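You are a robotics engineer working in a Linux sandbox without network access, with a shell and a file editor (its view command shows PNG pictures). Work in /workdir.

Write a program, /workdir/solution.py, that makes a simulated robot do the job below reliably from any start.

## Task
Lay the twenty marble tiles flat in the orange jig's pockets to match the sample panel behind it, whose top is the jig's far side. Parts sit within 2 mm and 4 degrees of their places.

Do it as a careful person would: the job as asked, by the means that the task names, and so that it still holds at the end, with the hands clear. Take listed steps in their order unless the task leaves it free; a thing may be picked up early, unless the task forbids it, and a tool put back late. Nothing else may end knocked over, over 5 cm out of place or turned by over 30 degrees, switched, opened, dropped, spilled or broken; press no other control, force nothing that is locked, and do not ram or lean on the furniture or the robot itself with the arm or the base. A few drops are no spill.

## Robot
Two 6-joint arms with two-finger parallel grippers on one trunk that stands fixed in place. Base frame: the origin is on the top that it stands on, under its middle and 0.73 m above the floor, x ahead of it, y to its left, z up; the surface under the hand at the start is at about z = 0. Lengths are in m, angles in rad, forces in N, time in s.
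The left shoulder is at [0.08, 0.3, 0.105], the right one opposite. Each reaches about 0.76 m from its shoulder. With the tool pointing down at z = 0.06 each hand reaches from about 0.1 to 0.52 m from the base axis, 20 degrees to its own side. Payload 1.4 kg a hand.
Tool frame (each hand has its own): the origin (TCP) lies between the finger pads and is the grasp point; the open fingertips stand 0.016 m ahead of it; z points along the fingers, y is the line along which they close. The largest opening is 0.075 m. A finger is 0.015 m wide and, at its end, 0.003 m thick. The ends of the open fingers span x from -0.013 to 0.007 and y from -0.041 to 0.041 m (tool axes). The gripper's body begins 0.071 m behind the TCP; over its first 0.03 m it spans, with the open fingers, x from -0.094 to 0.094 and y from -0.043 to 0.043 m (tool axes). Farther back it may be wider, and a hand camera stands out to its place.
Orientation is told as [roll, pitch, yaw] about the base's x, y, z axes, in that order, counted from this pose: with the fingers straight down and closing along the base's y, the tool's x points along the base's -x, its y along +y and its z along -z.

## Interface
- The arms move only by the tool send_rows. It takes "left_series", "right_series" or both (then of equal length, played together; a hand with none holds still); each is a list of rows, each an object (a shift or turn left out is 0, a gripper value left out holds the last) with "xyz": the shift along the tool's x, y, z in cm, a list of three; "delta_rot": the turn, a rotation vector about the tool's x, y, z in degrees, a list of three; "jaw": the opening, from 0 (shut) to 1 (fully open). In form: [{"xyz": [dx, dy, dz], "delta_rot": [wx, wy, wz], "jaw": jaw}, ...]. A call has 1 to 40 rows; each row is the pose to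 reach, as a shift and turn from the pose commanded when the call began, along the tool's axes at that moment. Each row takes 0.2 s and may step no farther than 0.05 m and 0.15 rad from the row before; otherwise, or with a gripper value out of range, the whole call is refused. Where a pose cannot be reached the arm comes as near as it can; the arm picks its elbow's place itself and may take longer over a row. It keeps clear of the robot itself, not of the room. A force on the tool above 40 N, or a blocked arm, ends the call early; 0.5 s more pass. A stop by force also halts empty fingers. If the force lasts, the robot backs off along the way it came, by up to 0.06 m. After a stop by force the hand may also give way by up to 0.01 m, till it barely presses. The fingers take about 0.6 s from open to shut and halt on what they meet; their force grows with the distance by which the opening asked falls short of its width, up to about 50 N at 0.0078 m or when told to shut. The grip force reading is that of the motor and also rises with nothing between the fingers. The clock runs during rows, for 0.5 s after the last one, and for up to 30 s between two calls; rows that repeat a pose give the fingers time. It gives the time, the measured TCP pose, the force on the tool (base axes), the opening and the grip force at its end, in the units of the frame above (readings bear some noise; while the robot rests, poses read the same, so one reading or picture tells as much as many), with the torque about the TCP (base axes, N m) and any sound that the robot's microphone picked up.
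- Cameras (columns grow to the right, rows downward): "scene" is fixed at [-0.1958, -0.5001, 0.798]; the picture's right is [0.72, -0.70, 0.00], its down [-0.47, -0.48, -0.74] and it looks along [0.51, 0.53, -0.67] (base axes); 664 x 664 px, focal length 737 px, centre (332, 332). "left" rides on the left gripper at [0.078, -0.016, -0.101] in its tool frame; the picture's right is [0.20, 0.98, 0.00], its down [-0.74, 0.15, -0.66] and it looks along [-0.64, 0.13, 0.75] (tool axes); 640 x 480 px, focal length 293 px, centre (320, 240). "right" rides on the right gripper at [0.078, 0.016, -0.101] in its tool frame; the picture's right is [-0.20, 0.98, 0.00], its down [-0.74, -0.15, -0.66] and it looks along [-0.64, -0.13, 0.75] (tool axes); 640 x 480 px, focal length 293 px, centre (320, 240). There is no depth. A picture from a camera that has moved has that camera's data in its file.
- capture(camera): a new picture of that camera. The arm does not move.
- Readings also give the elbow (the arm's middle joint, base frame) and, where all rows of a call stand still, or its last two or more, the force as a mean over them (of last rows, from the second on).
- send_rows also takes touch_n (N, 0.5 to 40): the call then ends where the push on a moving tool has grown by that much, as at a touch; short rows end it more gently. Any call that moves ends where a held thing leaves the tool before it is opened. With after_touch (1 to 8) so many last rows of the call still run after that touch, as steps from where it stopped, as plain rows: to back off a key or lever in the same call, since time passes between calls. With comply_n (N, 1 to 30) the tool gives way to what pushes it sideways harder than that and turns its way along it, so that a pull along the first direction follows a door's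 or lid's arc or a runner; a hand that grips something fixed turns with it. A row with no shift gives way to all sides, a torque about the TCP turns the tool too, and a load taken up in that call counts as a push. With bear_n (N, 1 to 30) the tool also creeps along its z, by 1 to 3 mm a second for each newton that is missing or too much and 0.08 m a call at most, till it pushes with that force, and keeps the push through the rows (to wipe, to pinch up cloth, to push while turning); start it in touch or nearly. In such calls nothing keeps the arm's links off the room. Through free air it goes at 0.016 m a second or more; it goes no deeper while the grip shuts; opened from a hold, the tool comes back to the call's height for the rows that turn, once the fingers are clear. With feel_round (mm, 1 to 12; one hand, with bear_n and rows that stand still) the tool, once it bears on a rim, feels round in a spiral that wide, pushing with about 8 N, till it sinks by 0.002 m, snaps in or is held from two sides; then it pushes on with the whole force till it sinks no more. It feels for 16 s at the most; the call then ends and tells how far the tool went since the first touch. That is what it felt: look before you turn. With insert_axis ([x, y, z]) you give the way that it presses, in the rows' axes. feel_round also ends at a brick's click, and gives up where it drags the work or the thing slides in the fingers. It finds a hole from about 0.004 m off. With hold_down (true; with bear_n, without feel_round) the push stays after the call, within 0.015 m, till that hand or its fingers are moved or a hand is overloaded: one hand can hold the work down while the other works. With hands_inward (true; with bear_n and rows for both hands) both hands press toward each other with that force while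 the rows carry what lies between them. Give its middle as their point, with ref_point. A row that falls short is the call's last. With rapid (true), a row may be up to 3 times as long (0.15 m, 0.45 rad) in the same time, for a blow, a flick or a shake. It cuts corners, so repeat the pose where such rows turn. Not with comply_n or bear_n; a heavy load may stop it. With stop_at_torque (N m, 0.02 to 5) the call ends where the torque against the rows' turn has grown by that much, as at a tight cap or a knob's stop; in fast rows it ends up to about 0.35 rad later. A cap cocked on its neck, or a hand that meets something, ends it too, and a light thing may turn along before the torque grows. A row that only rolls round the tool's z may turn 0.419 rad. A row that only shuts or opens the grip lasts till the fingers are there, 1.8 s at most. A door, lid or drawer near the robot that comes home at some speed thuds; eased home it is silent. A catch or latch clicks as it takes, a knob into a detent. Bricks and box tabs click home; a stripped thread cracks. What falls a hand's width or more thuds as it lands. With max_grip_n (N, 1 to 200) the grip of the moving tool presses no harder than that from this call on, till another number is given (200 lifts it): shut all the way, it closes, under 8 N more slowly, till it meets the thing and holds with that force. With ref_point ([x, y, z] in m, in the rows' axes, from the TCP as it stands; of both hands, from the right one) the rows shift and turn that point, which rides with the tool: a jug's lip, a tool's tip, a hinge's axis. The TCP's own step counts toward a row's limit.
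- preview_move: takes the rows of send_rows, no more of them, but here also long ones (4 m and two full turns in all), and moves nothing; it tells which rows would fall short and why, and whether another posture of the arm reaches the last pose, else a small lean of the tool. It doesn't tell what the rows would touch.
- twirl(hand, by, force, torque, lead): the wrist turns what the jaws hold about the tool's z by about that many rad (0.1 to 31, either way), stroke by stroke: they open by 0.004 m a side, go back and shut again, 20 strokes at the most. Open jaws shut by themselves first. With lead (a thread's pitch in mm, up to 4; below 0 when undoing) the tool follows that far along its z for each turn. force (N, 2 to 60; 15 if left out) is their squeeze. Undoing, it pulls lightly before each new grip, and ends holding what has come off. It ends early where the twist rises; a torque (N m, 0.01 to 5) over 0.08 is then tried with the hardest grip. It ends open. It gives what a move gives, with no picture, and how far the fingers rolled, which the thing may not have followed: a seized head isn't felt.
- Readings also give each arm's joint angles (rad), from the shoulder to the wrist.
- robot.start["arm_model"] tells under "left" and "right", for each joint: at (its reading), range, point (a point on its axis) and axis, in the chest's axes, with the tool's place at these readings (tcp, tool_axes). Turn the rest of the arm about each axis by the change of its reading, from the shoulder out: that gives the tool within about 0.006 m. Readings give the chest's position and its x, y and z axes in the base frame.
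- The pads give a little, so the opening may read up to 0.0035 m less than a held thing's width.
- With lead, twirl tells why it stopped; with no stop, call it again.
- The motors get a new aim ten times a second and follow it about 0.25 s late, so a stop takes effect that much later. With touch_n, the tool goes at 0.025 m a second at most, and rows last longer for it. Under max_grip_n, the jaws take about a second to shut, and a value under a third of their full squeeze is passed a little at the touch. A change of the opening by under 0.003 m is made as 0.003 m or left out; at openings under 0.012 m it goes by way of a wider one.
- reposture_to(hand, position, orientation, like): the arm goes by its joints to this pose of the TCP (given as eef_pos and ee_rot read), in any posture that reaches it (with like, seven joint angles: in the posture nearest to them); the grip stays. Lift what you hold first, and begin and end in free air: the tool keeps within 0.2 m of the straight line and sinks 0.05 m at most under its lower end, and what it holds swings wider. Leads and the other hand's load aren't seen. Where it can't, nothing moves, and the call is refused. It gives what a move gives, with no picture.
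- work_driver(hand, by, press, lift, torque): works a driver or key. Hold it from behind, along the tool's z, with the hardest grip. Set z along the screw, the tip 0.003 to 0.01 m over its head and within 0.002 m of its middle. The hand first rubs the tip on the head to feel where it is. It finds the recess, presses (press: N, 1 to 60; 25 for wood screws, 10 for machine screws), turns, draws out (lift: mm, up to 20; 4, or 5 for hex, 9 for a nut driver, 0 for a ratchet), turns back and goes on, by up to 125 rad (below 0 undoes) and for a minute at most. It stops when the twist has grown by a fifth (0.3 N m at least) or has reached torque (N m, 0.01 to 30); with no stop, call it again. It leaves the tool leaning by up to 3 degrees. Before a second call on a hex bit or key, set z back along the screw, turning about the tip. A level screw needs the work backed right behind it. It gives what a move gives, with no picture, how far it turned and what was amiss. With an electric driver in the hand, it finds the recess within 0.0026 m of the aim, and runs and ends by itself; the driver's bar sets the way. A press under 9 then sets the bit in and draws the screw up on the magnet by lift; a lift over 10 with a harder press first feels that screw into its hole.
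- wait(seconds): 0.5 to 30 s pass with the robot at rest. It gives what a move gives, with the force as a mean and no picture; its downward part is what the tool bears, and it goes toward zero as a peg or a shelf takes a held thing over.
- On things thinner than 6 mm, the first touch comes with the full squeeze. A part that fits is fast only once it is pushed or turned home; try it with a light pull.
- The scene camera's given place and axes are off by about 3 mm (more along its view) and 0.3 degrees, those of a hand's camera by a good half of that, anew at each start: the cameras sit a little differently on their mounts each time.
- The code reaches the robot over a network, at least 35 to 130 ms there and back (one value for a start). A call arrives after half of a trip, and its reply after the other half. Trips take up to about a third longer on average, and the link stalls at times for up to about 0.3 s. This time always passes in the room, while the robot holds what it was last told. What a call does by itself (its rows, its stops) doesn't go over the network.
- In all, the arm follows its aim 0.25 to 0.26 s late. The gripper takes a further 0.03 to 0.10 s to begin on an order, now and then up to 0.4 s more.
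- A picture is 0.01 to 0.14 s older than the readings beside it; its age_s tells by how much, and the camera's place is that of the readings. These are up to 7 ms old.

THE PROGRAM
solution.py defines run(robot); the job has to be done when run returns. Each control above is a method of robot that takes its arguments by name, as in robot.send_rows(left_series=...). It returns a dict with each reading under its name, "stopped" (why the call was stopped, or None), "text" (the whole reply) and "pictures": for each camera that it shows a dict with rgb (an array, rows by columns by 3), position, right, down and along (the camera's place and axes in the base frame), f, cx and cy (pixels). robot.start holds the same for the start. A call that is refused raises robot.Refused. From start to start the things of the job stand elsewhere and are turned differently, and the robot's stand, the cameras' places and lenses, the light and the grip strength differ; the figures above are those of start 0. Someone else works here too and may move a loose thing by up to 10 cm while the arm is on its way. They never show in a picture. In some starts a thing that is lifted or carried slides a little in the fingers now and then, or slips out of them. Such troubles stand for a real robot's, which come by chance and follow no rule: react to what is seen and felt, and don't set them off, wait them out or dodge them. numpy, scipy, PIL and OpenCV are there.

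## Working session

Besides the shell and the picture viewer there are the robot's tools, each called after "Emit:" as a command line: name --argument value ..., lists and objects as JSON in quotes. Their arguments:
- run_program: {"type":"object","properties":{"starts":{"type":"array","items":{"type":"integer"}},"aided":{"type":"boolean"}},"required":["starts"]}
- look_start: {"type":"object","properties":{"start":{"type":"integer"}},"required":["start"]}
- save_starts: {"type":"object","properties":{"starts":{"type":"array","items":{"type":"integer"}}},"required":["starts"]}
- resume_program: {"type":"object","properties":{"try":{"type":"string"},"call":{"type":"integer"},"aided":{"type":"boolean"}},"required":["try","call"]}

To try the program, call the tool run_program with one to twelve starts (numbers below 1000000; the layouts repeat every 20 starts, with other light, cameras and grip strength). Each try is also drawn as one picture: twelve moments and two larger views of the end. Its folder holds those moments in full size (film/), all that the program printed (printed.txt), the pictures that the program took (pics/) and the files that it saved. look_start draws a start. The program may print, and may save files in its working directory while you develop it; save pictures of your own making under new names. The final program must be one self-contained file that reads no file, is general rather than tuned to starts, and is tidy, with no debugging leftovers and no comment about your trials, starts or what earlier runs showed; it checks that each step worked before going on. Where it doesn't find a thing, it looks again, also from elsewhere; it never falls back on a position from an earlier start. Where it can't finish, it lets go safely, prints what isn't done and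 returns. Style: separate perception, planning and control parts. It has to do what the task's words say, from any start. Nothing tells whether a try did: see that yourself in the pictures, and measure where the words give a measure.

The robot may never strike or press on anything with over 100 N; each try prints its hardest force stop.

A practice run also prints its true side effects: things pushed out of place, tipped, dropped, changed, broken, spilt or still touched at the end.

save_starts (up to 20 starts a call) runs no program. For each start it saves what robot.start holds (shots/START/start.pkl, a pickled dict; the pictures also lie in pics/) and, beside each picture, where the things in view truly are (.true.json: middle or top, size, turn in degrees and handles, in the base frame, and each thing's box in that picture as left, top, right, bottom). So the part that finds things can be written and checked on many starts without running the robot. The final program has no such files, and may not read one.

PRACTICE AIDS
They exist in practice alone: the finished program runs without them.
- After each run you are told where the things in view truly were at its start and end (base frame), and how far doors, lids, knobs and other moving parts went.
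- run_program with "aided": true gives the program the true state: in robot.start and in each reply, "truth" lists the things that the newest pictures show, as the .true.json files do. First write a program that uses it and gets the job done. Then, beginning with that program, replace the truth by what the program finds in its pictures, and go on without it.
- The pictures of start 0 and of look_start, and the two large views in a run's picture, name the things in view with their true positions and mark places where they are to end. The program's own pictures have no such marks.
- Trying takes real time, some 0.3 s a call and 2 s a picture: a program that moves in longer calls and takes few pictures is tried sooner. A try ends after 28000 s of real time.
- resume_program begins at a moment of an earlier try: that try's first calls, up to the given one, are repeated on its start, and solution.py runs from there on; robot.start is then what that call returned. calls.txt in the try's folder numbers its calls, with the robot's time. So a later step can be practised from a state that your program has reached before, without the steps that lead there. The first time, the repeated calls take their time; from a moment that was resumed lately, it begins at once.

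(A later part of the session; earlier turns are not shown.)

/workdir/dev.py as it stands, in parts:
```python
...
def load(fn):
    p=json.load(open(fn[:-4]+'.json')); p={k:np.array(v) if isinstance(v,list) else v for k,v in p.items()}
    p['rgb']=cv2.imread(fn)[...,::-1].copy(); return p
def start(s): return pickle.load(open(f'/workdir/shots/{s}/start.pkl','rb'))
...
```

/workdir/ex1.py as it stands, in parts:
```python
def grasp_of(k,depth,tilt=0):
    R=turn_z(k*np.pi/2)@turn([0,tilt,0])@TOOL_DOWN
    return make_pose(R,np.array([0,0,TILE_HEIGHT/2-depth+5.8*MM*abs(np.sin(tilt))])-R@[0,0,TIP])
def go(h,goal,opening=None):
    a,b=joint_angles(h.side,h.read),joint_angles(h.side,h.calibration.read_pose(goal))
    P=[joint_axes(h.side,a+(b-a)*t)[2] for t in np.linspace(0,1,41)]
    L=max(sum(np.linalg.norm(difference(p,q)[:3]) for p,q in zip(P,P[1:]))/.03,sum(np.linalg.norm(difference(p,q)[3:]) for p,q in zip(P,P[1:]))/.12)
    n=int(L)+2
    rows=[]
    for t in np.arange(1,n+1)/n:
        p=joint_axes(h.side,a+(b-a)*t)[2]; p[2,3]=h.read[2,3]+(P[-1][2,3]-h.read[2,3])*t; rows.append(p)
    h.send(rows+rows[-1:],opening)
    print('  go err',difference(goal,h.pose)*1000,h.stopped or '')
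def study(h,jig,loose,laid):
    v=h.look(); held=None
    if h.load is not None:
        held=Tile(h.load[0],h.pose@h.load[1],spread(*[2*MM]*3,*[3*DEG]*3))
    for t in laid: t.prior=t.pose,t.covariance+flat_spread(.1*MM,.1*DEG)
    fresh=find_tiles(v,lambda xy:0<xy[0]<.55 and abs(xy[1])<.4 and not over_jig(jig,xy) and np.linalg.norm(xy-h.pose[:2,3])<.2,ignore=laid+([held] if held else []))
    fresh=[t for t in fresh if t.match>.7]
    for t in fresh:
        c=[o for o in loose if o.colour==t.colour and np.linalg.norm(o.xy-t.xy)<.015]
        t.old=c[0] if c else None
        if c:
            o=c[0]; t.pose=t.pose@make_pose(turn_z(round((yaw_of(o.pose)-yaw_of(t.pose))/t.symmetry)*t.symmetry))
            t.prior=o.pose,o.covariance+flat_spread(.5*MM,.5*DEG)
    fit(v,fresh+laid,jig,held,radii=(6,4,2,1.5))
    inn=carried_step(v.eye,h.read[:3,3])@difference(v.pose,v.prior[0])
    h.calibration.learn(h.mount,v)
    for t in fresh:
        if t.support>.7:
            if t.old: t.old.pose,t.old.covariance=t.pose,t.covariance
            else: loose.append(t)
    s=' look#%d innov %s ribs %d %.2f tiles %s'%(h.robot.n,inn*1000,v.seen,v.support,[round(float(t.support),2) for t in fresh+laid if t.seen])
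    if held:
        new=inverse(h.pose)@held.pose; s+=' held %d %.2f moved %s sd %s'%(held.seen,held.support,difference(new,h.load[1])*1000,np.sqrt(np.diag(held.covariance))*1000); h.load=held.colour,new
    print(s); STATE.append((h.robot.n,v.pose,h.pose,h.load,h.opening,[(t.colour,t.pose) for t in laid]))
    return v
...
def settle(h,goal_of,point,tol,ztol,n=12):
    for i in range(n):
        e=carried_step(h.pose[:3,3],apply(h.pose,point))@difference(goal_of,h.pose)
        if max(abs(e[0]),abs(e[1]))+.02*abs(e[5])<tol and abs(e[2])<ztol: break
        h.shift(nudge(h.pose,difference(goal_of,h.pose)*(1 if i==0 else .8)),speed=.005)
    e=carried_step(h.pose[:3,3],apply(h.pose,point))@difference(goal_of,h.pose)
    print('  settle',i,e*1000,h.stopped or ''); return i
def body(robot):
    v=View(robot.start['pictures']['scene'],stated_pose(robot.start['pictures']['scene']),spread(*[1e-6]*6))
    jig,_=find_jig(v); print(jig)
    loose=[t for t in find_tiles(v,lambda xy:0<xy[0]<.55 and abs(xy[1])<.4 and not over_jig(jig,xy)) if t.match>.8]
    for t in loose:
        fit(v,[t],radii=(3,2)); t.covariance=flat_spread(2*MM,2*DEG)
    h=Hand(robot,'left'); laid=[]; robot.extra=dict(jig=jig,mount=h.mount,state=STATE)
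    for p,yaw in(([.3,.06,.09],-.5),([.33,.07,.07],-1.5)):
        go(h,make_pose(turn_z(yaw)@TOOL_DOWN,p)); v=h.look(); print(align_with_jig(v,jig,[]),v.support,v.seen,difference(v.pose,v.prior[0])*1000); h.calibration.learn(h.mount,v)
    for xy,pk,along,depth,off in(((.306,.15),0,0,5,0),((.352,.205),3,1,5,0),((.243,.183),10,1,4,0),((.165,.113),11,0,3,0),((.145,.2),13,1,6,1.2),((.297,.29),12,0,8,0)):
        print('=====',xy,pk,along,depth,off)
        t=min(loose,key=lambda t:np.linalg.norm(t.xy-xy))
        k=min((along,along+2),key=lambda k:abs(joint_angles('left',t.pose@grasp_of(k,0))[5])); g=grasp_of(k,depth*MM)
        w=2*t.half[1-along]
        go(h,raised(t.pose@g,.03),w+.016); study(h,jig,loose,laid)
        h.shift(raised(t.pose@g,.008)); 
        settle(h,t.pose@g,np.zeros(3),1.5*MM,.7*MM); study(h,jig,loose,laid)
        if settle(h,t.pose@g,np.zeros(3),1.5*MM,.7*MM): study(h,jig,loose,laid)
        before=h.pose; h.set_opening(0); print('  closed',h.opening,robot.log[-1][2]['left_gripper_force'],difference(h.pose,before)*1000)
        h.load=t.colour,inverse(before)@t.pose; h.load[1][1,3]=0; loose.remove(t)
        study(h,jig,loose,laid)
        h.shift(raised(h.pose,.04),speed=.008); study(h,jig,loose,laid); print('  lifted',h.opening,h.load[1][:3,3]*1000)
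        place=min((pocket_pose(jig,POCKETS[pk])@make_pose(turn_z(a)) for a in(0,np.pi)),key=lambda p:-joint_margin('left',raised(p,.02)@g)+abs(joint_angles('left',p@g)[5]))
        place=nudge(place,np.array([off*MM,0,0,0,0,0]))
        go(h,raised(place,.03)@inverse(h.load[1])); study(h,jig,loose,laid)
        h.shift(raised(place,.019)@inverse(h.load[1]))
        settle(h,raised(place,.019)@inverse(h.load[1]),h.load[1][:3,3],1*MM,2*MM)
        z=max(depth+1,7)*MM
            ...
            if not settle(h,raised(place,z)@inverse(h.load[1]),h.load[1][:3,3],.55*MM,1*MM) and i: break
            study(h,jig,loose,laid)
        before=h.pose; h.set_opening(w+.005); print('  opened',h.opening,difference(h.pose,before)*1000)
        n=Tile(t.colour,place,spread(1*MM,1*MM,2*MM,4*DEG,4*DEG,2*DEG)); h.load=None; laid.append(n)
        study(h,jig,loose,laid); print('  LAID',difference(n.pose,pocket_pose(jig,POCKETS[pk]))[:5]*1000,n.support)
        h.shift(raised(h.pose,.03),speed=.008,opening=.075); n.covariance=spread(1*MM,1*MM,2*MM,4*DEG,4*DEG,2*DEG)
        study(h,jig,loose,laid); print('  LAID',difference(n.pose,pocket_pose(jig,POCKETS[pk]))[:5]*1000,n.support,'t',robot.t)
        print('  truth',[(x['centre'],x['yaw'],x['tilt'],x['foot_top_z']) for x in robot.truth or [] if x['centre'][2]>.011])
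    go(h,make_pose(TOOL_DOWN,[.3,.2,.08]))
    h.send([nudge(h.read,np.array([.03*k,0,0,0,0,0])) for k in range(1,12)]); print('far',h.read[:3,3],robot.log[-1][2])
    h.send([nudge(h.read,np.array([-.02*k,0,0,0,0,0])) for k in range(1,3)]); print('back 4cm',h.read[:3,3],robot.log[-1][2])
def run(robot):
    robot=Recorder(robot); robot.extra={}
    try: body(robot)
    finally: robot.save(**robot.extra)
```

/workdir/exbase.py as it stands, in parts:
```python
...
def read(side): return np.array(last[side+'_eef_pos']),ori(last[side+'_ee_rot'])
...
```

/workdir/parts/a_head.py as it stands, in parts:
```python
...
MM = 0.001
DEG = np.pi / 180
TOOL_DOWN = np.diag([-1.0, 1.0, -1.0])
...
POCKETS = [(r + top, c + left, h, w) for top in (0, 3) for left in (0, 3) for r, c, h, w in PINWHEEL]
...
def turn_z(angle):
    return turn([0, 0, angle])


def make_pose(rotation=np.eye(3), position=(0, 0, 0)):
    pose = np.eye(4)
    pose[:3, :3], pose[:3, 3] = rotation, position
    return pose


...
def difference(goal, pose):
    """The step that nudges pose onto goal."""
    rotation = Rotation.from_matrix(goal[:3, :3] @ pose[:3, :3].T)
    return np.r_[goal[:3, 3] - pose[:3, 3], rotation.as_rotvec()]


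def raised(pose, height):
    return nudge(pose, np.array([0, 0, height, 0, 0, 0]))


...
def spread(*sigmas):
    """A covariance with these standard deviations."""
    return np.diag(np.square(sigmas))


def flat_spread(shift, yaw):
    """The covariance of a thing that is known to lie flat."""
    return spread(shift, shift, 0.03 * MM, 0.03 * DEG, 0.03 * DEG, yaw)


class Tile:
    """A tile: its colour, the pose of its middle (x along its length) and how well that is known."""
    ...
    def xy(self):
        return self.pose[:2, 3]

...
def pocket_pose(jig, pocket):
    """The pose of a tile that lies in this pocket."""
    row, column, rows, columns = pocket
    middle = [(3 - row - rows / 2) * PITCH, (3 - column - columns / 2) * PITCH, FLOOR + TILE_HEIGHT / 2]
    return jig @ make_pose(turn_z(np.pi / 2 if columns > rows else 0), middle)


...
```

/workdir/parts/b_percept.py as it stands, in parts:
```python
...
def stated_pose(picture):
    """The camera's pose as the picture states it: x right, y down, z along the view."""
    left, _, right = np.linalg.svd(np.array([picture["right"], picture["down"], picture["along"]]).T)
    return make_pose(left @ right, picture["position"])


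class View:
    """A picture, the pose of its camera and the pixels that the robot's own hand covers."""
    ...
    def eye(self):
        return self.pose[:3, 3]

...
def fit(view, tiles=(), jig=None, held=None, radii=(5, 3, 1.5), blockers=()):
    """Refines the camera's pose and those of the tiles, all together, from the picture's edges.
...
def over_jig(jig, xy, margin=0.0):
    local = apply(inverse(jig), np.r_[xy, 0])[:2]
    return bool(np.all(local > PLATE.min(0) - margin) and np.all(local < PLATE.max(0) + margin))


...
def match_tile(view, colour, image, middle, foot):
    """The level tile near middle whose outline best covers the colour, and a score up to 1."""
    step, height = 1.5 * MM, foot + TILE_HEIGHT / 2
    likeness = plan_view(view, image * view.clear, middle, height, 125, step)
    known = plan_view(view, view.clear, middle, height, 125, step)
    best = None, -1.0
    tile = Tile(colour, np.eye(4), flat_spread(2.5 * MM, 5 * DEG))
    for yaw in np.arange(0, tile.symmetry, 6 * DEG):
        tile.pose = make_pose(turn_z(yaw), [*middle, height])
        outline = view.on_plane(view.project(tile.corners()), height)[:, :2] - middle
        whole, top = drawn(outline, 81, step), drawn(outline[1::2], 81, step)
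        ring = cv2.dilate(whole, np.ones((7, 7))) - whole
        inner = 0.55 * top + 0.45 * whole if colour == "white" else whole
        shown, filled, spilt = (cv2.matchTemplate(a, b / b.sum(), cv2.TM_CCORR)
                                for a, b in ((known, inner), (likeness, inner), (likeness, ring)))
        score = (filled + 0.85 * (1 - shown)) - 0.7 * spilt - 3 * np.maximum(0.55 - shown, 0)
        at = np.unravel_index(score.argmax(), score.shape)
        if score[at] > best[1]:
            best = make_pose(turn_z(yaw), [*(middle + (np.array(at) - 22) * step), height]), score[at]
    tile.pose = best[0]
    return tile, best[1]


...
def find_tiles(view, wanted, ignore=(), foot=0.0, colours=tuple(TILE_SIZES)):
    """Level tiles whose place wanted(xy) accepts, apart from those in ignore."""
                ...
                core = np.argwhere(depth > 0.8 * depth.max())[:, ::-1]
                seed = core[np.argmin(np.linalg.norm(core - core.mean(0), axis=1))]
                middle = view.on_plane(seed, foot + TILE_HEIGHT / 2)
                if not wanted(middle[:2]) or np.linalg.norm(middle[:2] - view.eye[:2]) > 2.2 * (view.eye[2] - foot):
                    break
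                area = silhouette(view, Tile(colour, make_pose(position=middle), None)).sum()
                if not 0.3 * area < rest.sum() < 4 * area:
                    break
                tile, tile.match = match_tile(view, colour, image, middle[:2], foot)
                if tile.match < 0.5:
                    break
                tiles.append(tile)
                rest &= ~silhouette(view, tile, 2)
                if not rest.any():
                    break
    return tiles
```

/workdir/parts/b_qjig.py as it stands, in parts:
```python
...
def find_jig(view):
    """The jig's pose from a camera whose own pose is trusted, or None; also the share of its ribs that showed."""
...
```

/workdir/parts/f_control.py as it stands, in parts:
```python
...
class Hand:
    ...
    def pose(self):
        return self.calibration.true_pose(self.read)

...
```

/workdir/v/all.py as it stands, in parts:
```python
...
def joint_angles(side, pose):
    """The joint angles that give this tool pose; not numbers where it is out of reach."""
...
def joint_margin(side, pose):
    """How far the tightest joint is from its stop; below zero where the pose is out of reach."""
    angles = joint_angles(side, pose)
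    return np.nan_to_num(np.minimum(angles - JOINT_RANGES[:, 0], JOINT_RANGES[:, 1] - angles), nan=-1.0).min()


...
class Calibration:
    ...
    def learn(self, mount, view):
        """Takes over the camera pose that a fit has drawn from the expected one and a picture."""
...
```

```bash
cd /workdir; cut -c1-220 runs/006_start17/printed.txt | head -60; head -30 runs/006_start17/calls.txt | cut -c1-200
```

```text
[[ 1.    0.    0.    0.36]
 [-0.    1.   -0.   -0.  ]
 [-0.    0.    1.    0.  ]
 [ 0.    0.    0.    1.  ]]
  go err [1.07 0.08 0.2  3.59 0.32 0.8 ] 
True 0.9885931558935361 263 [  0.72  -8.93  -4.9  -13.72 -42.62  -9.15]
  go err [-2.73 -0.75 -0.03 -3.34  3.83 -3.95] 
True 0.9915254237288136 236 [-1.31 -0.67  0.32  4.83 -6.11  3.72]
===== (0.306, 0.15) 0 0 5 0
  go err [ -79.66    1.68   -4.41    1.73    3.41 -427.6 ] 
 look#6 innov [-136.23   77.57  -11.38   -8.07   44.62  -20.86] ribs 0 0.00 tiles [0.66]
  settle 1 [ 0.98 -1.26 -0.53  4.04 -1.02 -2.73] 
 look#9 innov [0. 0. 0. 0. 0. 0.] ribs 0 0.00 tiles []
  settle 0 [ 0.75 -0.65 -0.38  4.78  1.39 -1.97] 
  closed 0.0 34.2 [-0.05  1.01 -2.44  7.52  2.   -3.83]
 look#11 innov [0. 0. 0. 0. 0. 0.] ribs 0 0.00 tiles [] held 48 0.08 moved [ -0.25   0.04  -0.37  36.25  48.33 -73.97] sd [ 0.82  1.99  1.85 48.76 21.63 29.71]
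 look#13 innov [0. 0. 0. 0. 0. 0.] ribs 0 0.00 tiles [] held 67 0.16 moved [ -0.72   0.04   0.01  21.45 -63.93 -75.05] sd [ 0.83  1.81  1.85 48.05 21.19 24.38]
  lifted 0.0 [-0.27  0.07 18.02]
  go err [38.5   8.18 -5.21 46.57 46.27 -1.96] 
 look#15 innov [-28.51  -4.5    3.31   3.18  52.33 -22.44] ribs 363 0.00 tiles [0.0, 0.0] held 69 0.17 moved [ -0.02   1.68  -0.3   10.04   4.51 -74.43] sd [ 0.96  0.41  1.84 39.18 40.69 13.41]
  settle 11 [10.81  5.34 -5.31 28.53 35.05 -8.47] 
  settle 11 [ -9.47  -3.02   4.52  33.31  12.87 -55.42] 
 look#42 innov [ -8.59   1.47 -12.6   14.05  13.35  -4.22] ribs 371 0.00 tiles [] held 68 0.01 moved [-0.62  0.36 -0.34  1.32  6.38 -0.42] sd [ 1.2   1.81  1.85 52.2  46.39 50.78]
  settle 11 [ 34.84   9.01  -1.73  44.97  56.21 -15.66] 
 look#55 innov [ -64.81   11.88  -14.34 -163.21  -78.1   150.2 ] ribs 358 0.01 tiles [0.07] held 48 0.83 moved [ -2.2    1.25  -1.12  -2.37 -78.38  58.02] sd [ 1.17  0.16  1.61 25.16 11.93 11.24]
  settle 11 [  12.12  -18.33   57.01  133.83   55.91 -372.2 ] 
 look#68 innov [-1.01 -0.16  0.52  0.47 -2.97 -1.15] ribs 292 0.04 tiles [] held 47 0.04 moved [ 1.03 -0.18  0.42 -5.38  6.3  14.79] sd [ 1.14  1.88  1.87 48.11 35.38 49.42]
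  settle 11 [   4.04  -22.26   58.69  125.87   33.34 -381.95] 
 look#81 innov [ 2.15 -0.05 -1.56  1.89  1.96 -0.67] ribs 253 0.04 tiles [] held 49 0.06 moved [ 1.61 -0.57  0.63  1.88 26.21  4.15] sd [ 0.8   1.16  1.88 47.47 33.09 44.02]
  settle 11 [   9.29  -16.22   49.99  115.51   35.67 -269.2 ] 
 look#94 innov [-19.4  -10.94   2.98  -3.93 -15.29   2.43] ribs 325 0.02 tiles [] held 50 0.02 moved [ 1.41 -0.31  0.57 -9.16 16.09 27.3 ] sd [ 1.1   1.9   1.84 50.16 38.47 44.47]
  opened 0.032 [-0.15 -0.25  0.11  0.21 -0.8  -0.38]
 look#96 innov [-18.86  18.49  -9.2  -81.31 -22.06 159.18] ribs 324 0.01 tiles [0.0, 0.1]
  LAID [ -0.02  -1.51  -2.18  54.85 -20.62] 0.09523809523809523
 look#98 innov [ 0.11 -0.42 -0.11  0.86 -1.33 -4.82] ribs 306 0.03 tiles [0.26]
  LAID [   0.33   -1.27    0.15  -34.54 -214.03] 0.2619047619047619 t 134.6
  truth []
===== (0.352, 0.205) 3 1 5 0
  go err [5.54 0.53 3.79 6.88 2.11 1.36] 
 look#100 innov [-32.84  11.33 -14.44  15.72  16.77 -11.76] ribs 0 0.00 tiles [0.56]
  settle 11 [  9.14   1.83   3.46  17.53 -29.2   -1.47] 
 look#114 innov [0. 0. 0. 0. 0. 0.] ribs 0 0.00 tiles []
  settle 11 [  7.53   0.98   4.67  15.09 -20.12  -4.44] 
 look#127 innov [0. 0. 0. 0. 0. 0.] ribs 0 0.00 tiles []
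  closed 0.0 0.1 [-1.56 -0.56  1.27 -1.76  9.68 -2.45]
 look#129 innov [ -5.53  11.46 -12.65  15.06   8.37   2.65] ribs 0 0.00 tiles [0.05, 0.0] held 102 0.00 moved [-0.08  1.05  0.08  3.2  -0.77  4.66] sd [ 0.91  1.31  1.8  51.05 50.61 49.69]
 look#131 innov [0. 0. 0. 0. 0. 0.] ribs 0 0.00 tiles [] held 102 0.03 moved [ 0.57  2.2   0.01 -4.26 -9.32  1.84] sd [ 0.53  1.39  1.47 46.73 49.16 44.23]
  lifted 0.0 [ 3.84  3.24 13.33]
  go err [ 71.69  12.6    5.7   56.71  55.16 -17.84] 
 look#133 innov [ -0.7    1.12   1.4   -5.42 -26.24 -25.8 ] ribs 276 0.21 tiles [] held 117 0.14 moved [  5.13  -1.3   -6.41 167.94 187.31  78.74] sd [ 0.87  0.36  0.98 31.11 16.38 26.51]
  settle 11 [ 69.75   9.11   3.11 126.7   27.35  17.72] 
  settle 11 [ 67.08  11.62   3.69 121.97  30.3   18.21] 
 look#160 innov [-2.1   0.54 -1.78 -0.89 28.93 26.14] ribs 362 0.06 tiles [] held 112 0.23 moved [ -0.21  -0.74   1.11   0.29 104.58  -4.99] sd [ 1.24  0.12  1.14 10.45 12.24  9.68]
  settle 11 [ -18.85  -19.66   26.66  371.49 -327.75 -892.09] stopped in row 16 (left hand): the force on the tool passed its limit at 41 N (the readings are from after the stop); the commanded pose is now the measured o
 look#173 innov [-2.4  -1.51 -0.5   1.07 -1.61  3.22] ribs 312 0.03 tiles [0.02] held 88 0.22 moved [ 0.5  -0.05 -0.51 10.12 31.68  2.64] sd [ 0.36  0.29  0.72 16.91 34.42 13.52]
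  settle 11 [ -14.64  -14.45   26.92  378.13 -261.73 -814.02] stopped in row 16 (left hand): the force on the tool passed its limit at 42 N (the readings are from after the stop); the commanded pose is now the measured o
 look#186 innov [ 0.8  -1.1  -0.84  0.55 -5.91  4.82] ribs 311 0.04 tiles [0.04] held 101 0.10 moved [  0.6   -0.1   -1.93   3.9  -68.65 -18.83] sd [ 0.28  0.28  0.68 22.08 29.38 15.76]
  settle 11 [ 58.33  17.     6.13 122.02  21.3   17.87] 
 look#199 innov [-0.06  0.85  0.78  4.51 -5.65 -6.08] ribs 363 0.06 tiles [] held 119 0.05 moved [  -2.02   -0.06    0.14  -33.85 -138.86   28.57] sd [ 1.27  0.66  1.35 34.72 37.15 36.43]
  settle 11 [ 67.01  16.78   7.07 111.34  47.33   5.28] 
1 5.2 s send_rows
2 5.3 s capture
3 8.1 s send_rows
4 8.2 s capture
5 11.2 s send_rows
6 11.3 s capture
7 13.6 s send_rows
8 14.5 s send_rows
9 14.6 s capture
10 17.9 s send_rows
11 18.0 s capture
12 19.7 s send_rows
13 19.8 s capture
14 25.9 s send_rows
15 26.0 s capture
16 28.0 s send_rows
17 29.3 s send_rows
18 30.1 s send_rows
19 32.2 s send_rows
20 34.6 s send_rows
21 36.8 s send_rows
22 39.3 s send_rows
23 41.5 s send_rows
24 43.8 s send_rows
25 46.0 s send_rows
26 48.3 s send_rows
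27 50.5 s send_rows
28 52.9 s send_rows
29 55.4 s send_rows
30 59.2 s send_rows
```

View /workdir/runs/006_start17/film.png

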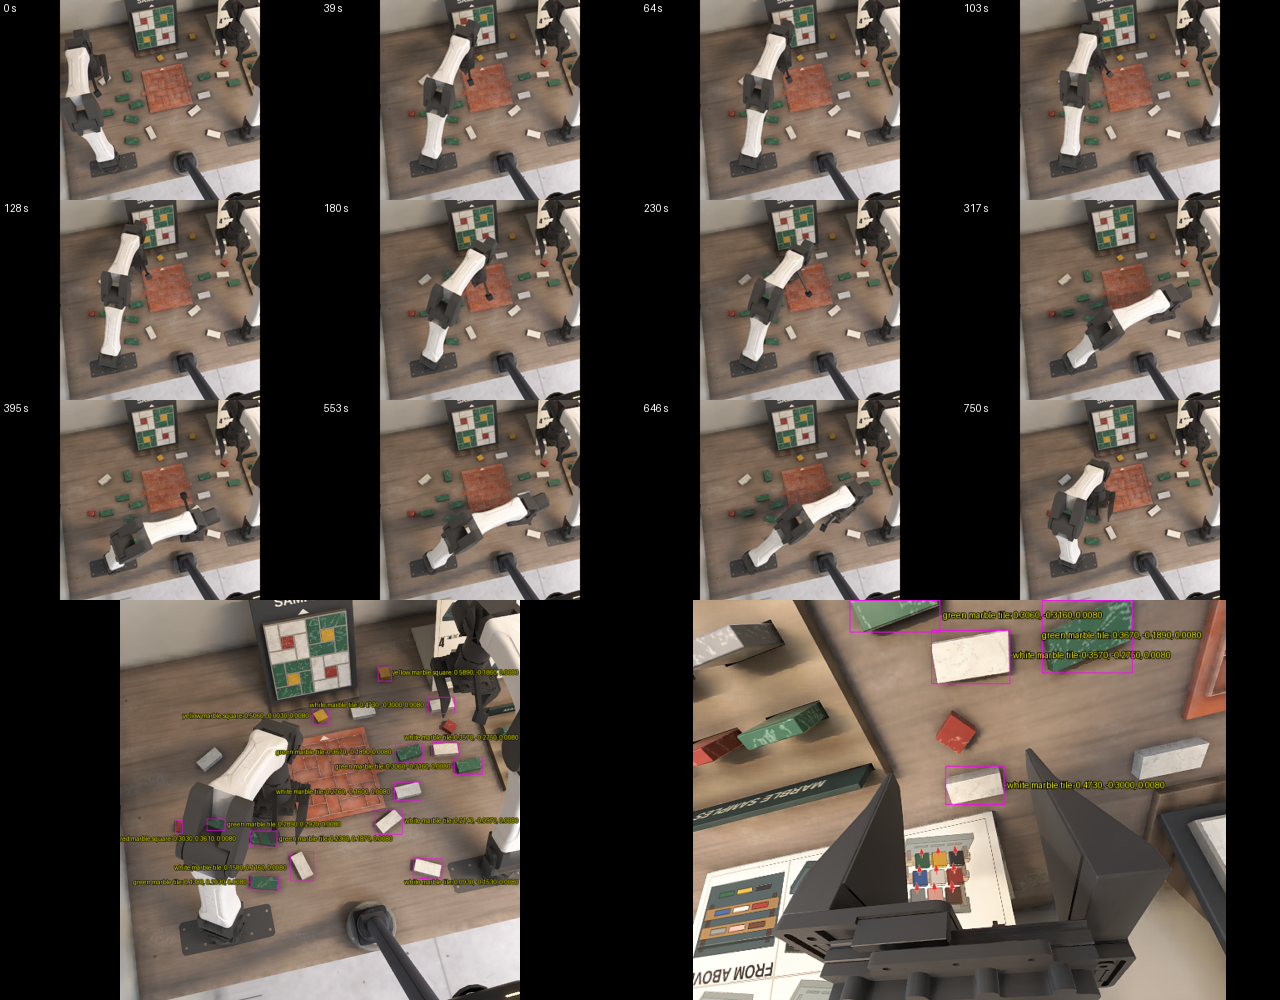

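```bash
cd /workdir && python3 - <<'E'
from dev import *
L=pickle.load(open('runs/006_start17/log.pkl','rb'))['log']
for i in (0,2,4):
    n,kw,r=L[i]; print(n,len(kw['left_series']),kw['left_series'][-1]); print({k:v for k,v in r.items() if k not in('truth',) and 'right' not in k})
for n,kw,r in L[-2:]: print({k:v for k,v in r.items() if k not in('truth',) and 'right' not in k})
print(set(k for n,kw,r in L for k in r))
print([r['stopped'] for n,kw,r in L if r.get('stopped')][:2])
E
grep -v truth runs/006_start17/printed.txt | tail -5 | cut -c1-300
```

```text
send_rows 11 {'xyz': [9.449859836662927, -23.72180077540068, 2.7681533224149497], 'delta_rot': [-0.6990964092388919, -1.7933128748869707, 28.775049873028966]}
{'stopped': None, 'time': 5.2, 'left_eef_pos': [0.2984, 0.0594, 0.0898], 'left_ee_rot': [-0.003, -0.002, -0.503], 'left_ft_force': [0.5, 0.1, 1.1], 'left_torque': [0.02, -0.01, -0.01], 'left_gripper_width': 0.075, 'left_gripper_force': 0.0, 'left_joint angles': [0.756, 0.424, 0.0, 1.447, 1.267, 1.567, 0.255], 'left_elbow': [0.1541, 0.2119, 0.346], "left joints allow a turn about the tool's z of": [2.443, -1.745], 'chest position': [-0.0002, 0.0, 0.1049], 'chest axes': [[1.0, 0.0, 0.0], [0.0, 1.0, 0.0], [0.0, 0.0, 1.0]], 'pictures': {}}
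send_rows 11 {'xyz': [-1.2936384728965384, 3.136866227771637, 1.97077857204062], 'delta_rot': [1.3454148679465732, 2.283606571923585, 56.67613742430695]}
{'stopped': None, 'time': 8.1, 'left_eef_pos': [0.3274, 0.0814, 0.0706], 'left_ee_rot': [-0.035, 0.023, -1.489], 'left_ft_force': [2.7, -0.8, 0.8], 'left_torque': [0.02, 0.03, 0.02], 'left_gripper_width': 0.075, 'left_gripper_force': 0.1, 'left_joint angles': [0.766, 0.457, 0.0, 1.482, 1.243, 1.56, -0.724], 'left_elbow': [0.1589, 0.2049, 0.3421], "left joints allow a turn about the tool's z of": [1.222, -2.967], 'chest position': [-0.0002, 0.0, 0.1049], 'chest axes': [[1.0, 0.0, 0.0], [0.0, 1.0, 0.0], [0.0, 0.0, 1.0]], 'pictures': {}}
send_rows 16 {'xyz': [-7.325119589476385, -28.503288495223067, 3.094485343555652], 'delta_rot': [0.027600195453245085, 1.9226266645770893, 92.46485387633193], 'jaw': 0.5733333333333334}
{'stopped': None, 'time': 11.2, 'left_eef_pos': [0.1255, -0.0157, 0.0521], 'left_ee_rot': [-0.045, -0.003, -2.677], 'left_ft_force': [0.1, 0.7, 0.2], 'left_torque': [0.03, 0.01, -0.01], 'left_gripper_width': 0.043, 'left_gripper_force': 0.1, 'left_joint angles': [1.484, 0.316, 0.0, 1.749, 1.117, 1.55, -1.196], 'left_elbow': [0.0691, 0.1981, 0.356], 'left hand out of reach, approached as far as the arm can': "row 12 (row 12: the arm would meet the robot's body; short by 0.019 m and 0.105 rad)", "left joints allow a turn about the tool's z of": [0.698, -3.491], 'chest position': [-0.0002, 0.0, 0.1049], 'chest axes': [[1.0, 0.0, 0.0], [0.0, 1.0, 0.0], [0.0, 0.0, 1.0]], 'pictures': {}}
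{'stopped': None, 'time': 748.6, 'left_eef_pos': [0.2567, 0.1531, 0.0773], 'left_ee_rot': [-0.091, 0.499, -0.316], 'left_ft_force': [-0.1, 1.2, 0.0], 'left_torque': [0.01, 0.01, 0.03], 'left_gripper_width': 0.075, 'left_gripper_force': 0.0, 'left_joint angles': [0.494, 0.506, 0.0, 1.581, 1.532, 1.395, 0.161], 'left_elbow': [0.1901, 0.2299, 0.3362], 'left hand out of reach, approached as far as the arm can': 'row 3 (row 3: joint 4 at its end (1 is at the shoulder); short by 0.03 m and 0.0 rad)', "left joints allow a turn about the tool's z of": [0.698, -1.571], 'chest position': [-0.0002, 0.0, 0.1049], 'chest axes': [[1.0, 0.0, 0.0], [0.0, 1.0, 0.0], [0.0, 0.0, 1.0]], 'stops so far': '9, the hardest at 42 N', 'pictures': {}}
{'stopped': None, 'time': 749.6, 'left_eef_pos': [0.2196, 0.1548, 0.075], 'left_ee_rot': [-0.089, 0.505, -0.319], 'left_ft_force': [1.0, -0.3, 0.6], 'left_torque': [0.01, 0.02, -0.04], 'left_gripper_width': 0.075, 'left_gripper_force': 0.1, 'left_joint angles': [0.546, 0.389, 0.0, 1.765, 1.463, 1.375, 0.202], 'left_elbow': [0.163, 0.2371, 0.349], "left joints allow a turn about the tool's z of": [2.269, -1.92], 'chest position': [-0.0002, 0.0, 0.1049], 'chest axes': [[1.0, 0.0, 0.0], [0.0, 1.0, 0.0], [0.0, 0.0, 1.0]], 'stops so far': '9, the hardest at 42 N', 'pictures': {}}
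{'stopped in row 1 (left hand)', 'stopped in row 25 (left hand)', 'right_elbow', 'stopped in row 9 (left hand)', 'left_elbow', 'left_ft_force', 'right_gripper_force', 'pictures', 'taken', 'chest position', 'left_mean force', 'stopped in row 13 (left hand)', 'left_eef_pos', 'right_eef_pos', 'stops so far', 'right_ee_rot', 'time', 'left hand out of reach, approached as far as the arm can', 'text', 'stopped in row 12 (left hand)', 'stopped', "left joints allow a turn about the tool's z of", 'left_gripper_width', 'right_ft_force', 'left_torque', 'stopped in row 16 (left hand)', 'chest axes', 'left_ee_rot', 'right_torque', 'right_joint angles', 'stopped in row 18 (left hand)', 'left_joint angles', 'truth', 'left_gripper_force', 'right_gripper_width', 'right_mean force'}
['stopped in row 18 (left hand): the force on the tool passed its limit at 40 N (the readings are from after the stop); the commanded pose is now the measured one', 'stopped in row 12 (left hand): the force on the tool passed its limit at 41 N (the readings are from after the stop); the commanded pose is now the measured one']
 look#676 innov [0. 0. 0. 0. 0. 0.] ribs 0 0.00 tiles []
  LAID [0. 0. 0. 0. 0.] 0.0
 look#678 innov [-0.87  0.35  1.35 -2.7  -9.68  1.87] ribs 54 0.07 tiles [0.43, 0.44, 0.5]
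  LAID [   0.17   -0.38   -0.16    8.42 -205.85] 0.5 t 745.0
  go err [  88.68  -22.44   28.56 -200.78 -423.1   171.45] 
```

```bash
cd /workdir && python3 - <<'E'
s=open('parts/b_percept.py').read()
s=s.replace('''    tile = Tile(colour, np.eye(4), flat_spread(2.5 * MM, 5 * DEG))
''','''    tile = Tile(colour, np.eye(4), None)
''').replace('''    tile.pose = best[0]
    return tile, best[1]
''','''    tile = Tile(colour, best[0], flat_spread(6 * MM, 6 * DEG))
    tile.match = best[1]
    return tile
''').replace('tile, tile.match = match_tile','tile = match_tile')
open('parts/b_percept.py','w').write(s)
s=open('ex1.py').read()
s=s.replace("h.stopped or '')\ndef study","h.stopped or ''); assert np.linalg.norm(difference(goal,h.pose)[:3])<.015\ndef study")
s=s.replace("    h.calibration.learn(h.mount,v)\n    for t in fresh","    assert np.linalg.norm(inn[:3])<.012,inn\n    h.calibration.learn(h.mount,v)\n    for t in fresh")
s=s.replace("h.stopped or ''); return i","h.stopped or ''); assert np.linalg.norm(e[:3])<.006; return i")
s=s.replace("        h.load=t.colour","        assert h.opening>.02\n        h.load=t.colour")
s=s.replace("(.306,.15),0,0,5,0),((.352,.205),3,1,5,0)","(.306,.15),3,0,5,0),((.352,.205),10,1,5,0)").replace("(.243,.183),10,1,4,0","(.243,.183),11,1,4,0").replace("(.165,.113),11,0,3,0","(.165,.113),12,0,3,0").replace("(.297,.29),12,0,8,0","(.297,.29),18,0,8,0")
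s=s[:s.index("    go(h,make_pose(TOOL_DOWN,[.3,.2,.08]))")]+s[s.index("def run(robot)"):]
open('ex1.py','w').write(s)
E
python3 - <<'E'
from dev import *
exec(open('ex1.py').read())
p=start(17)['pictures']['scene']
v=View(p,stated_pose(p),spread(*[1e-6]*6)); jig,_=find_jig(v)
loose=[t for t in find_tiles(v,lambda xy:0<xy[0]<.55 and abs(xy[1])<.4 and not over_jig(jig,xy)) if t.match>.8]
for t in loose: fit(v,[t],radii=(3,2))
for xy,pk,along,depth in(((.306,.15),3,0,5),((.352,.205),10,1,5),((.243,.183),11,1,4),((.165,.113),12,0,3),((.145,.2),13,1,6),((.297,.29),18,0,8)):
    t=min(loose,key=lambda t:np.linalg.norm(t.xy-xy))
    k=min((along,along+2),key=lambda k:abs(joint_angles('left',t.pose@grasp_of(k,0))[5])); g=grasp_of(k,depth*MM)
    place=min((pocket_pose(jig,POCKETS[pk])@make_pose(turn_z(a)) for a in(0,np.pi)),key=lambda p:-joint_margin('left',raised(p,.02)@g)+abs(joint_angles('left',p@g)[5]))
    print(t.xy,joint_angles('left',t.pose@g),place[:2,3],joint_angles('left',raised(place,.03)@g))
E
```

```text
[0.31 0.15] [-0.66  0.24  1.96  0.94  0.   -0.83] [0.37 0.06] [-0.75  0.61  1.27  1.26 -0.   -0.83]
[0.35 0.2 ] [-0.28  0.36  1.8   0.98  0.    0.27] [0.33 0.07] [-0.8   0.44  1.54  1.17 -0.   -0.77]
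[0.24 0.18] [-0.53  0.04  2.19  0.91 -0.    0.16] [0.34 0.03] [-0.7   0.62  1.25  1.27 -0.    0.7 ]
[0.17 0.11] [-0.87 -0.08  2.3   0.92  0.    1.14] [0.3  0.01] [-0.8   0.52  1.4   1.22 -0.    0.8 ]
[0.15 0.2 ] [-0.72 -0.33  2.5   0.96 -0.    0.42] [0.28 0.06] [-0.75  0.36  1.65  1.13 -0.    0.74]
[0.35 0.2 ] [-0.44  0.27  1.93  0.94  0.   -1.13] [ 0.28 -0.03] [-1.04  0.68  1.18  1.29 -0.   -0.53]
```

```bash
cd /workdir && sed -i 's/(.297,.29),18,0,8,0/(.456,.165),0,0,8,0/' ex1.py && cat parts/[a-z]_*.py ex1.py > solution.py
```

```text
(no output)
```

Emit:
run_program --starts '[17]' --aided true

```text
start 17: the program crashed; ended at 79 s after 90 calls; force stops 1, the hardest at 42 N; side effects: wm jig is still touched; picture: runs/007_start17/film.png
truly, at the start (base frame, m): white marble tile middle [0.214, -0.097, 0.008], turned -64.0 degrees; white marble tile middle [0.357, -0.275, 0.008], turned -98.0 degrees; green marble tile middle [0.289, 0.292, 0.008], turned -89.0 degrees; green marble tile middle [0.306, -0.316, 0.008], turned -90.0 degrees; red marble square middle [0.303, 0.361, 0.008], turned -20.0 degrees; white marble tile middle [0.158, 0.116, 0.008], turned -164.0 degrees; yellow marble square middle [0.589, -0.186, 0.008], turned 89.0 degrees; green marble tile middle [0.236, 0.187, 0.008], turned 69.0 degrees; white marble tile middle [0.093, -0.153, 0.008], turned -117.0 degrees; green marble tile middle [0.138, 0.203, 0.008], turned -107.0 degrees; green marble tile middle [0.345, 0.208, 0.008], turned -90.0 degrees; green marble tile middle [0.367, -0.189, 0.008], turned -83.0 degrees; white marble tile middle [0.276, -0.16, 0.008], turned -89.0 degrees; white marble tile middle [0.473, -0.3, 0.008], turned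 -91.0 degrees; yellow marble square middle [0.506, -0.003, 0.008], turned 18.0 degrees; green marble tile middle [0.299, 0.153, 0.008], turned -85.0 degrees
truly, at the end (base frame, m): white marble tile middle [0.214, -0.097, 0.008], turned -64.0 degrees; white marble tile middle [0.357, -0.275, 0.008], turned -98.0 degrees; green marble tile middle [0.306, -0.316, 0.008], turned -90.0 degrees; red marble square middle [0.303, 0.361, 0.008], turned -20.0 degrees; white marble tile middle [0.158, 0.116, 0.008], turned -164.0 degrees; yellow marble square middle [0.589, -0.186, 0.008], turned 89.0 degrees; green marble tile middle [0.236, 0.187, 0.008], turned 69.0 degrees; white marble tile middle [0.093, -0.153, 0.008], turned -117.0 degrees; green marble tile middle [0.138, 0.203, 0.008], turned -107.0 degrees; green marble tile middle [0.367, -0.189, 0.008], turned -83.0 degrees; white marble tile middle [0.276, -0.16, 0.008], turned -89.0 degrees; white marble tile middle [0.473, -0.3, 0.008], turned -91.0 degrees; yellow marble square middle [0.506, -0.003, 0.008], turned 18.0 degrees; green marble tile middle [0.369, 0.048, 0.021], turned -90.0 degrees; red marble square middle [0.411, -0.303, 0.008], turned -50.0 degrees; white marble tile middle [0.496, -0.108, 0.008], turned -91.0 degrees
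-2.05 -2.  ] ribs 245 1.00 tiles [1.0] held 65 0.66 moved [ 2.62 -0.84 -7.1  -4.13 74.41  2.17] sd [ 0.44  0.24  0.29  4.2  20.8  14.74]
  settle 11 [ 0.34 -0.22  2.05 -4.11 -0.73 -1.88] 
 look#49 innov [ 0.57  0.97  0.64  0.8  -1.68  1.8 ] ribs 251 0.98 tiles [1.0] held 69 0.41 moved [ 0.63 -1.43  1.   26.98 21.2  11.47] sd [ 0.28  0.51  0.89 16.86 18.11  9.77]
  settle 11 [ 1.1  -0.35  2.25 -4.35 -5.34  1.88] 
 look#62 innov [ 0.37  0.83 -0.62  3.77  1.53  1.52] ribs 254 0.98 tiles [1.0] held 59 0.41 moved [  0.05   0.05  -1.47  66.86 -14.37  32.01] sd [ 0.31  0.63  0.82 10.96 16.57  9.59]
  settle 11 [ 0.68 -0.32  1.09 -1.66 -2.35 -2.23] 
 look#75 innov [-0.36  0.47 -0.08  2.27  2.01 -1.1 ] ribs 266 0.97 tiles [1.0] held 72 0.49 moved [  2.23  -0.37  -1.56 -51.92  47.94 -14.24] sd [ 0.28  0.35  0.63 15.24 12.43  8.94]
  settle 9 [ 0.37  0.25  0.69  2.04 -2.55 -0.79] 
 look#85 innov [ 1.13 -1.77 -0.12 -4.72 -5.39 -1.67] ribs 282 0.98 tiles [1.0] held 76 0.43 moved [  -0.52   -1.68   -2.42   29.63 -145.28  -19.5 ] sd [ 0.23  0.57  0.82 22.24 16.5  10.52]
  opened 0.0317 [-1.02  1.11 -0.22  4.05  3.07 10.07]
 look#87 innov [-0.12  0.58  0.04  0.7   0.26  0.76] ribs 273 0.95 tiles [0.23]
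  LAID [-0.3   0.13 -1.18 19.43 41.67] 0.22641509433962265
 look#89 innov [ 1.17 -0.58 -0.82 -1.2  -3.73  0.49] ribs 272 0.96 tiles [0.98, 0.33]
  LAID [-0.33  1.76  0.11 39.74 78.95] 0.3333333333333333 t 76.4
  truth [([0.369, 0.048, 0.021], -90.0, 0, [0.013, 0.028])]
===== (0.352, 0.205) 10 1 5 0
  go err [ -35.51  156.05   29.23  240.    246.19 1435.  ] stopped in row 9 (left hand): the force on the tool passed its limit at 42 N (the readings are from after the stop); the commanded pose is now the measured one
Traceback (most recent call last):
  File "solution.py", line 987, in run
    try: body(robot)
         ~~~~^^^^^^^
  File "solution.py", line 960, in body
    go(h,raised(t.pose@g,.03),w+.016); study(h,jig,loose,laid)
    ~~^^^^^^^^^^^^^^^^^^^^^^^^^^^^^^^
  File "solution.py", line 911, in go
    print('  go err',difference(goal,h.pose)*1000,h.stopped or ''); assert np.linalg.norm(difference(goal,h.pose)[:3])<.015
                                                                           ^^^^^^^^^^^^^^^^^^^^^^^^^^^^^^^^^^^^^^^^^^^^^^^^
AssertionError
```

```bash
cd /workdir; cut -c1-250 runs/007_start17/printed.txt
```

```text
[[ 1.    0.    0.    0.36]
 [-0.    1.   -0.   -0.  ]
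 [-0.    0.    1.    0.  ]
 [ 0.    0.    0.    1.  ]]
  go err [ 0.47 -0.13 -0.5   2.63 -1.44  2.8 ] 
True 0.9962121212121212 264 [  0.82  -8.86  -4.88 -13.74 -42.73  -9.03]
  go err [ -2.54  -0.51  -0.48  -3.24   6.82 -10.1 ] 
True 1.0 237 [-1.52 -0.88  0.29  5.31 -7.1   1.99]
===== (0.306, 0.15) 3 0 5 0
  go err [ 0.59  3.14  2.94 -1.89 -5.61  6.38] 
 look#6 innov [-0.29 -0.08 -0.18 -3.83 -3.16 -1.11] ribs 62 1.00 tiles [0.78, 0.46, 0.73, 0.9, 0.9]
  settle 1 [-0.03 -1.33  0.23  2.33 -0.42 -1.04] 
 look#9 innov [-1.67  1.4   1.43  2.22  7.22 -1.14] ribs 35 0.77 tiles [1.0, 0.59, 0.71, 0.65, 0.84]
  settle 3 [ 0.19  0.66  0.64  0.84 -0.59  0.6 ] 
 look#13 innov [ 0.78 -0.65 -0.8  -3.43 -3.51  4.04] ribs 36 1.00 tiles [1.0, 0.36, 0.65, 0.58, 0.82]
  closed 0.0265 17.7 [-0.29 -0.18 -0.55 -2.64 -0.71  0.34]
 look#15 innov [-0.28  0.04 -0.14 -1.14 -0.38  0.22] ribs 24 1.00 tiles [1.0, 0.4, 0.65, 0.82] held 59 0.56 moved [ 0.8  -0.23 -1.39 -9.18 47.43  8.14] sd [ 0.22  0.29  0.45  8.   16.4   6.61]
 look#17 innov [ 0.38 -0.59 -1.05 -2.57 -6.65  1.74] ribs 35 0.97 tiles [0.67, 0.42, 0.79, 0.89] held 59 0.61 moved [  1.37  -0.92  -2.05  -5.59  31.04 -15.92] sd [ 0.41  0.34  0.63 11.03 25.14 13.85]
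  lifted 0.0265 [ 3.24 -1.15 13.82]
  go err [-1.26 -1.   -2.38  3.71 -0.88 -9.79] 
 look#19 innov [-0.26  0.06  0.95  6.12  1.59 -3.37] ribs 228 1.00 tiles [1.0] held 63 0.71 moved [  2.18  -0.95  -4.08 -29.52  68.69 -26.96] sd [ 0.19  0.22  0.34  6.01 13.84  5.89]
  settle 2 [ 0.19 -0.13  0.65  0.59 -3.75 -3.15] 
  settle 11 [-0.82  0.84 -1.82  3.84  4.86  0.04] 
 look#36 innov [-0.19 -0.91  1.04 -2.13 -2.05 -2.  ] ribs 245 1.00 tiles [1.0] held 65 0.66 moved [ 2.62 -0.84 -7.1  -4.13 74.41  2.17] sd [ 0.44  0.24  0.29  4.2  20.8  14.74]
  settle 11 [ 0.34 -0.22  2.05 -4.11 -0.73 -1.88] 
 look#49 innov [ 0.57  0.97  0.64  0.8  -1.68  1.8 ] ribs 251 0.98 tiles [1.0] held 69 0.41 moved [ 0.63 -1.43  1.   26.98 21.2  11.47] sd [ 0.28  0.51  0.89 16.86 18.11  9.77]
  settle 11 [ 1.1  -0.35  2.25 -4.35 -5.34  1.88] 
 look#62 innov [ 0.37  0.83 -0.62  3.77  1.53  1.52] ribs 254 0.98 tiles [1.0] held 59 0.41 moved [  0.05   0.05  -1.47  66.86 -14.37  32.01] sd [ 0.31  0.63  0.82 10.96 16.57  9.59]
  settle 11 [ 0.68 -0.32  1.09 -1.66 -2.35 -2.23] 
 look#75 innov [-0.36  0.47 -0.08  2.27  2.01 -1.1 ] ribs 266 0.97 tiles [1.0] held 72 0.49 moved [  2.23  -0.37  -1.56 -51.92  47.94 -14.24] sd [ 0.28  0.35  0.63 15.24 12.43  8.94]
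  settle 9 [ 0.37  0.25  0.69  2.04 -2.55 -0.79] 
 look#85 innov [ 1.13 -1.77 -0.12 -4.72 -5.39 -1.67] ribs 282 0.98 tiles [1.0] held 76 0.43 moved [  -0.52   -1.68   -2.42   29.63 -145.28  -19.5 ] sd [ 0.23  0.57  0.82 22.24 16.5  10.52]
  opened 0.0317 [-1.02  1.11 -0.22  4.05  3.07 10.07]
 look#87 innov [-0.12  0.58  0.04  0.7   0.26  0.76] ribs 273 0.95 tiles [0.23]
  LAID [-0.3   0.13 -1.18 19.43 41.67] 0.22641509433962265
 look#89 innov [ 1.17 -0.58 -0.82 -1.2  -3.73  0.49] ribs 272 0.96 tiles [0.98, 0.33]
  LAID [-0.33  1.76  0.11 39.74 78.95] 0.3333333333333333 t 76.4
  truth [([0.369, 0.048, 0.021], -90.0, 0, [0.013, 0.028])]
===== (0.352, 0.205) 10 1 5 0
  go err [ -35.51  156.05   29.23  240.    246.19 1435.  ] stopped in row 9 (left hand): the force on the tool passed its limit at 42 N (the readings are from after the stop); the commanded pose is now the measured one
Traceback (most recent call last):
  File "solution.py", line 987, in run
    try: body(robot)
         ~~~~^^^^^^^
  File "solution.py", line 960, in body
    go(h,raised(t.pose@g,.03),w+.016); study(h,jig,loose,laid)
    ~~^^^^^^^^^^^^^^^^^^^^^^^^^^^^^^^
  File "solution.py", line 911, in go
    print('  go err',difference(goal,h.pose)*1000,h.stopped or ''); assert np.linalg.norm(difference(goal,h.pose)[:3])<.015
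                                                                           ^^^^^^^^^^^^^^^^^^^^^^^^^^^^^^^^^^^^^^^^^^^^^^^^
AssertionError
```

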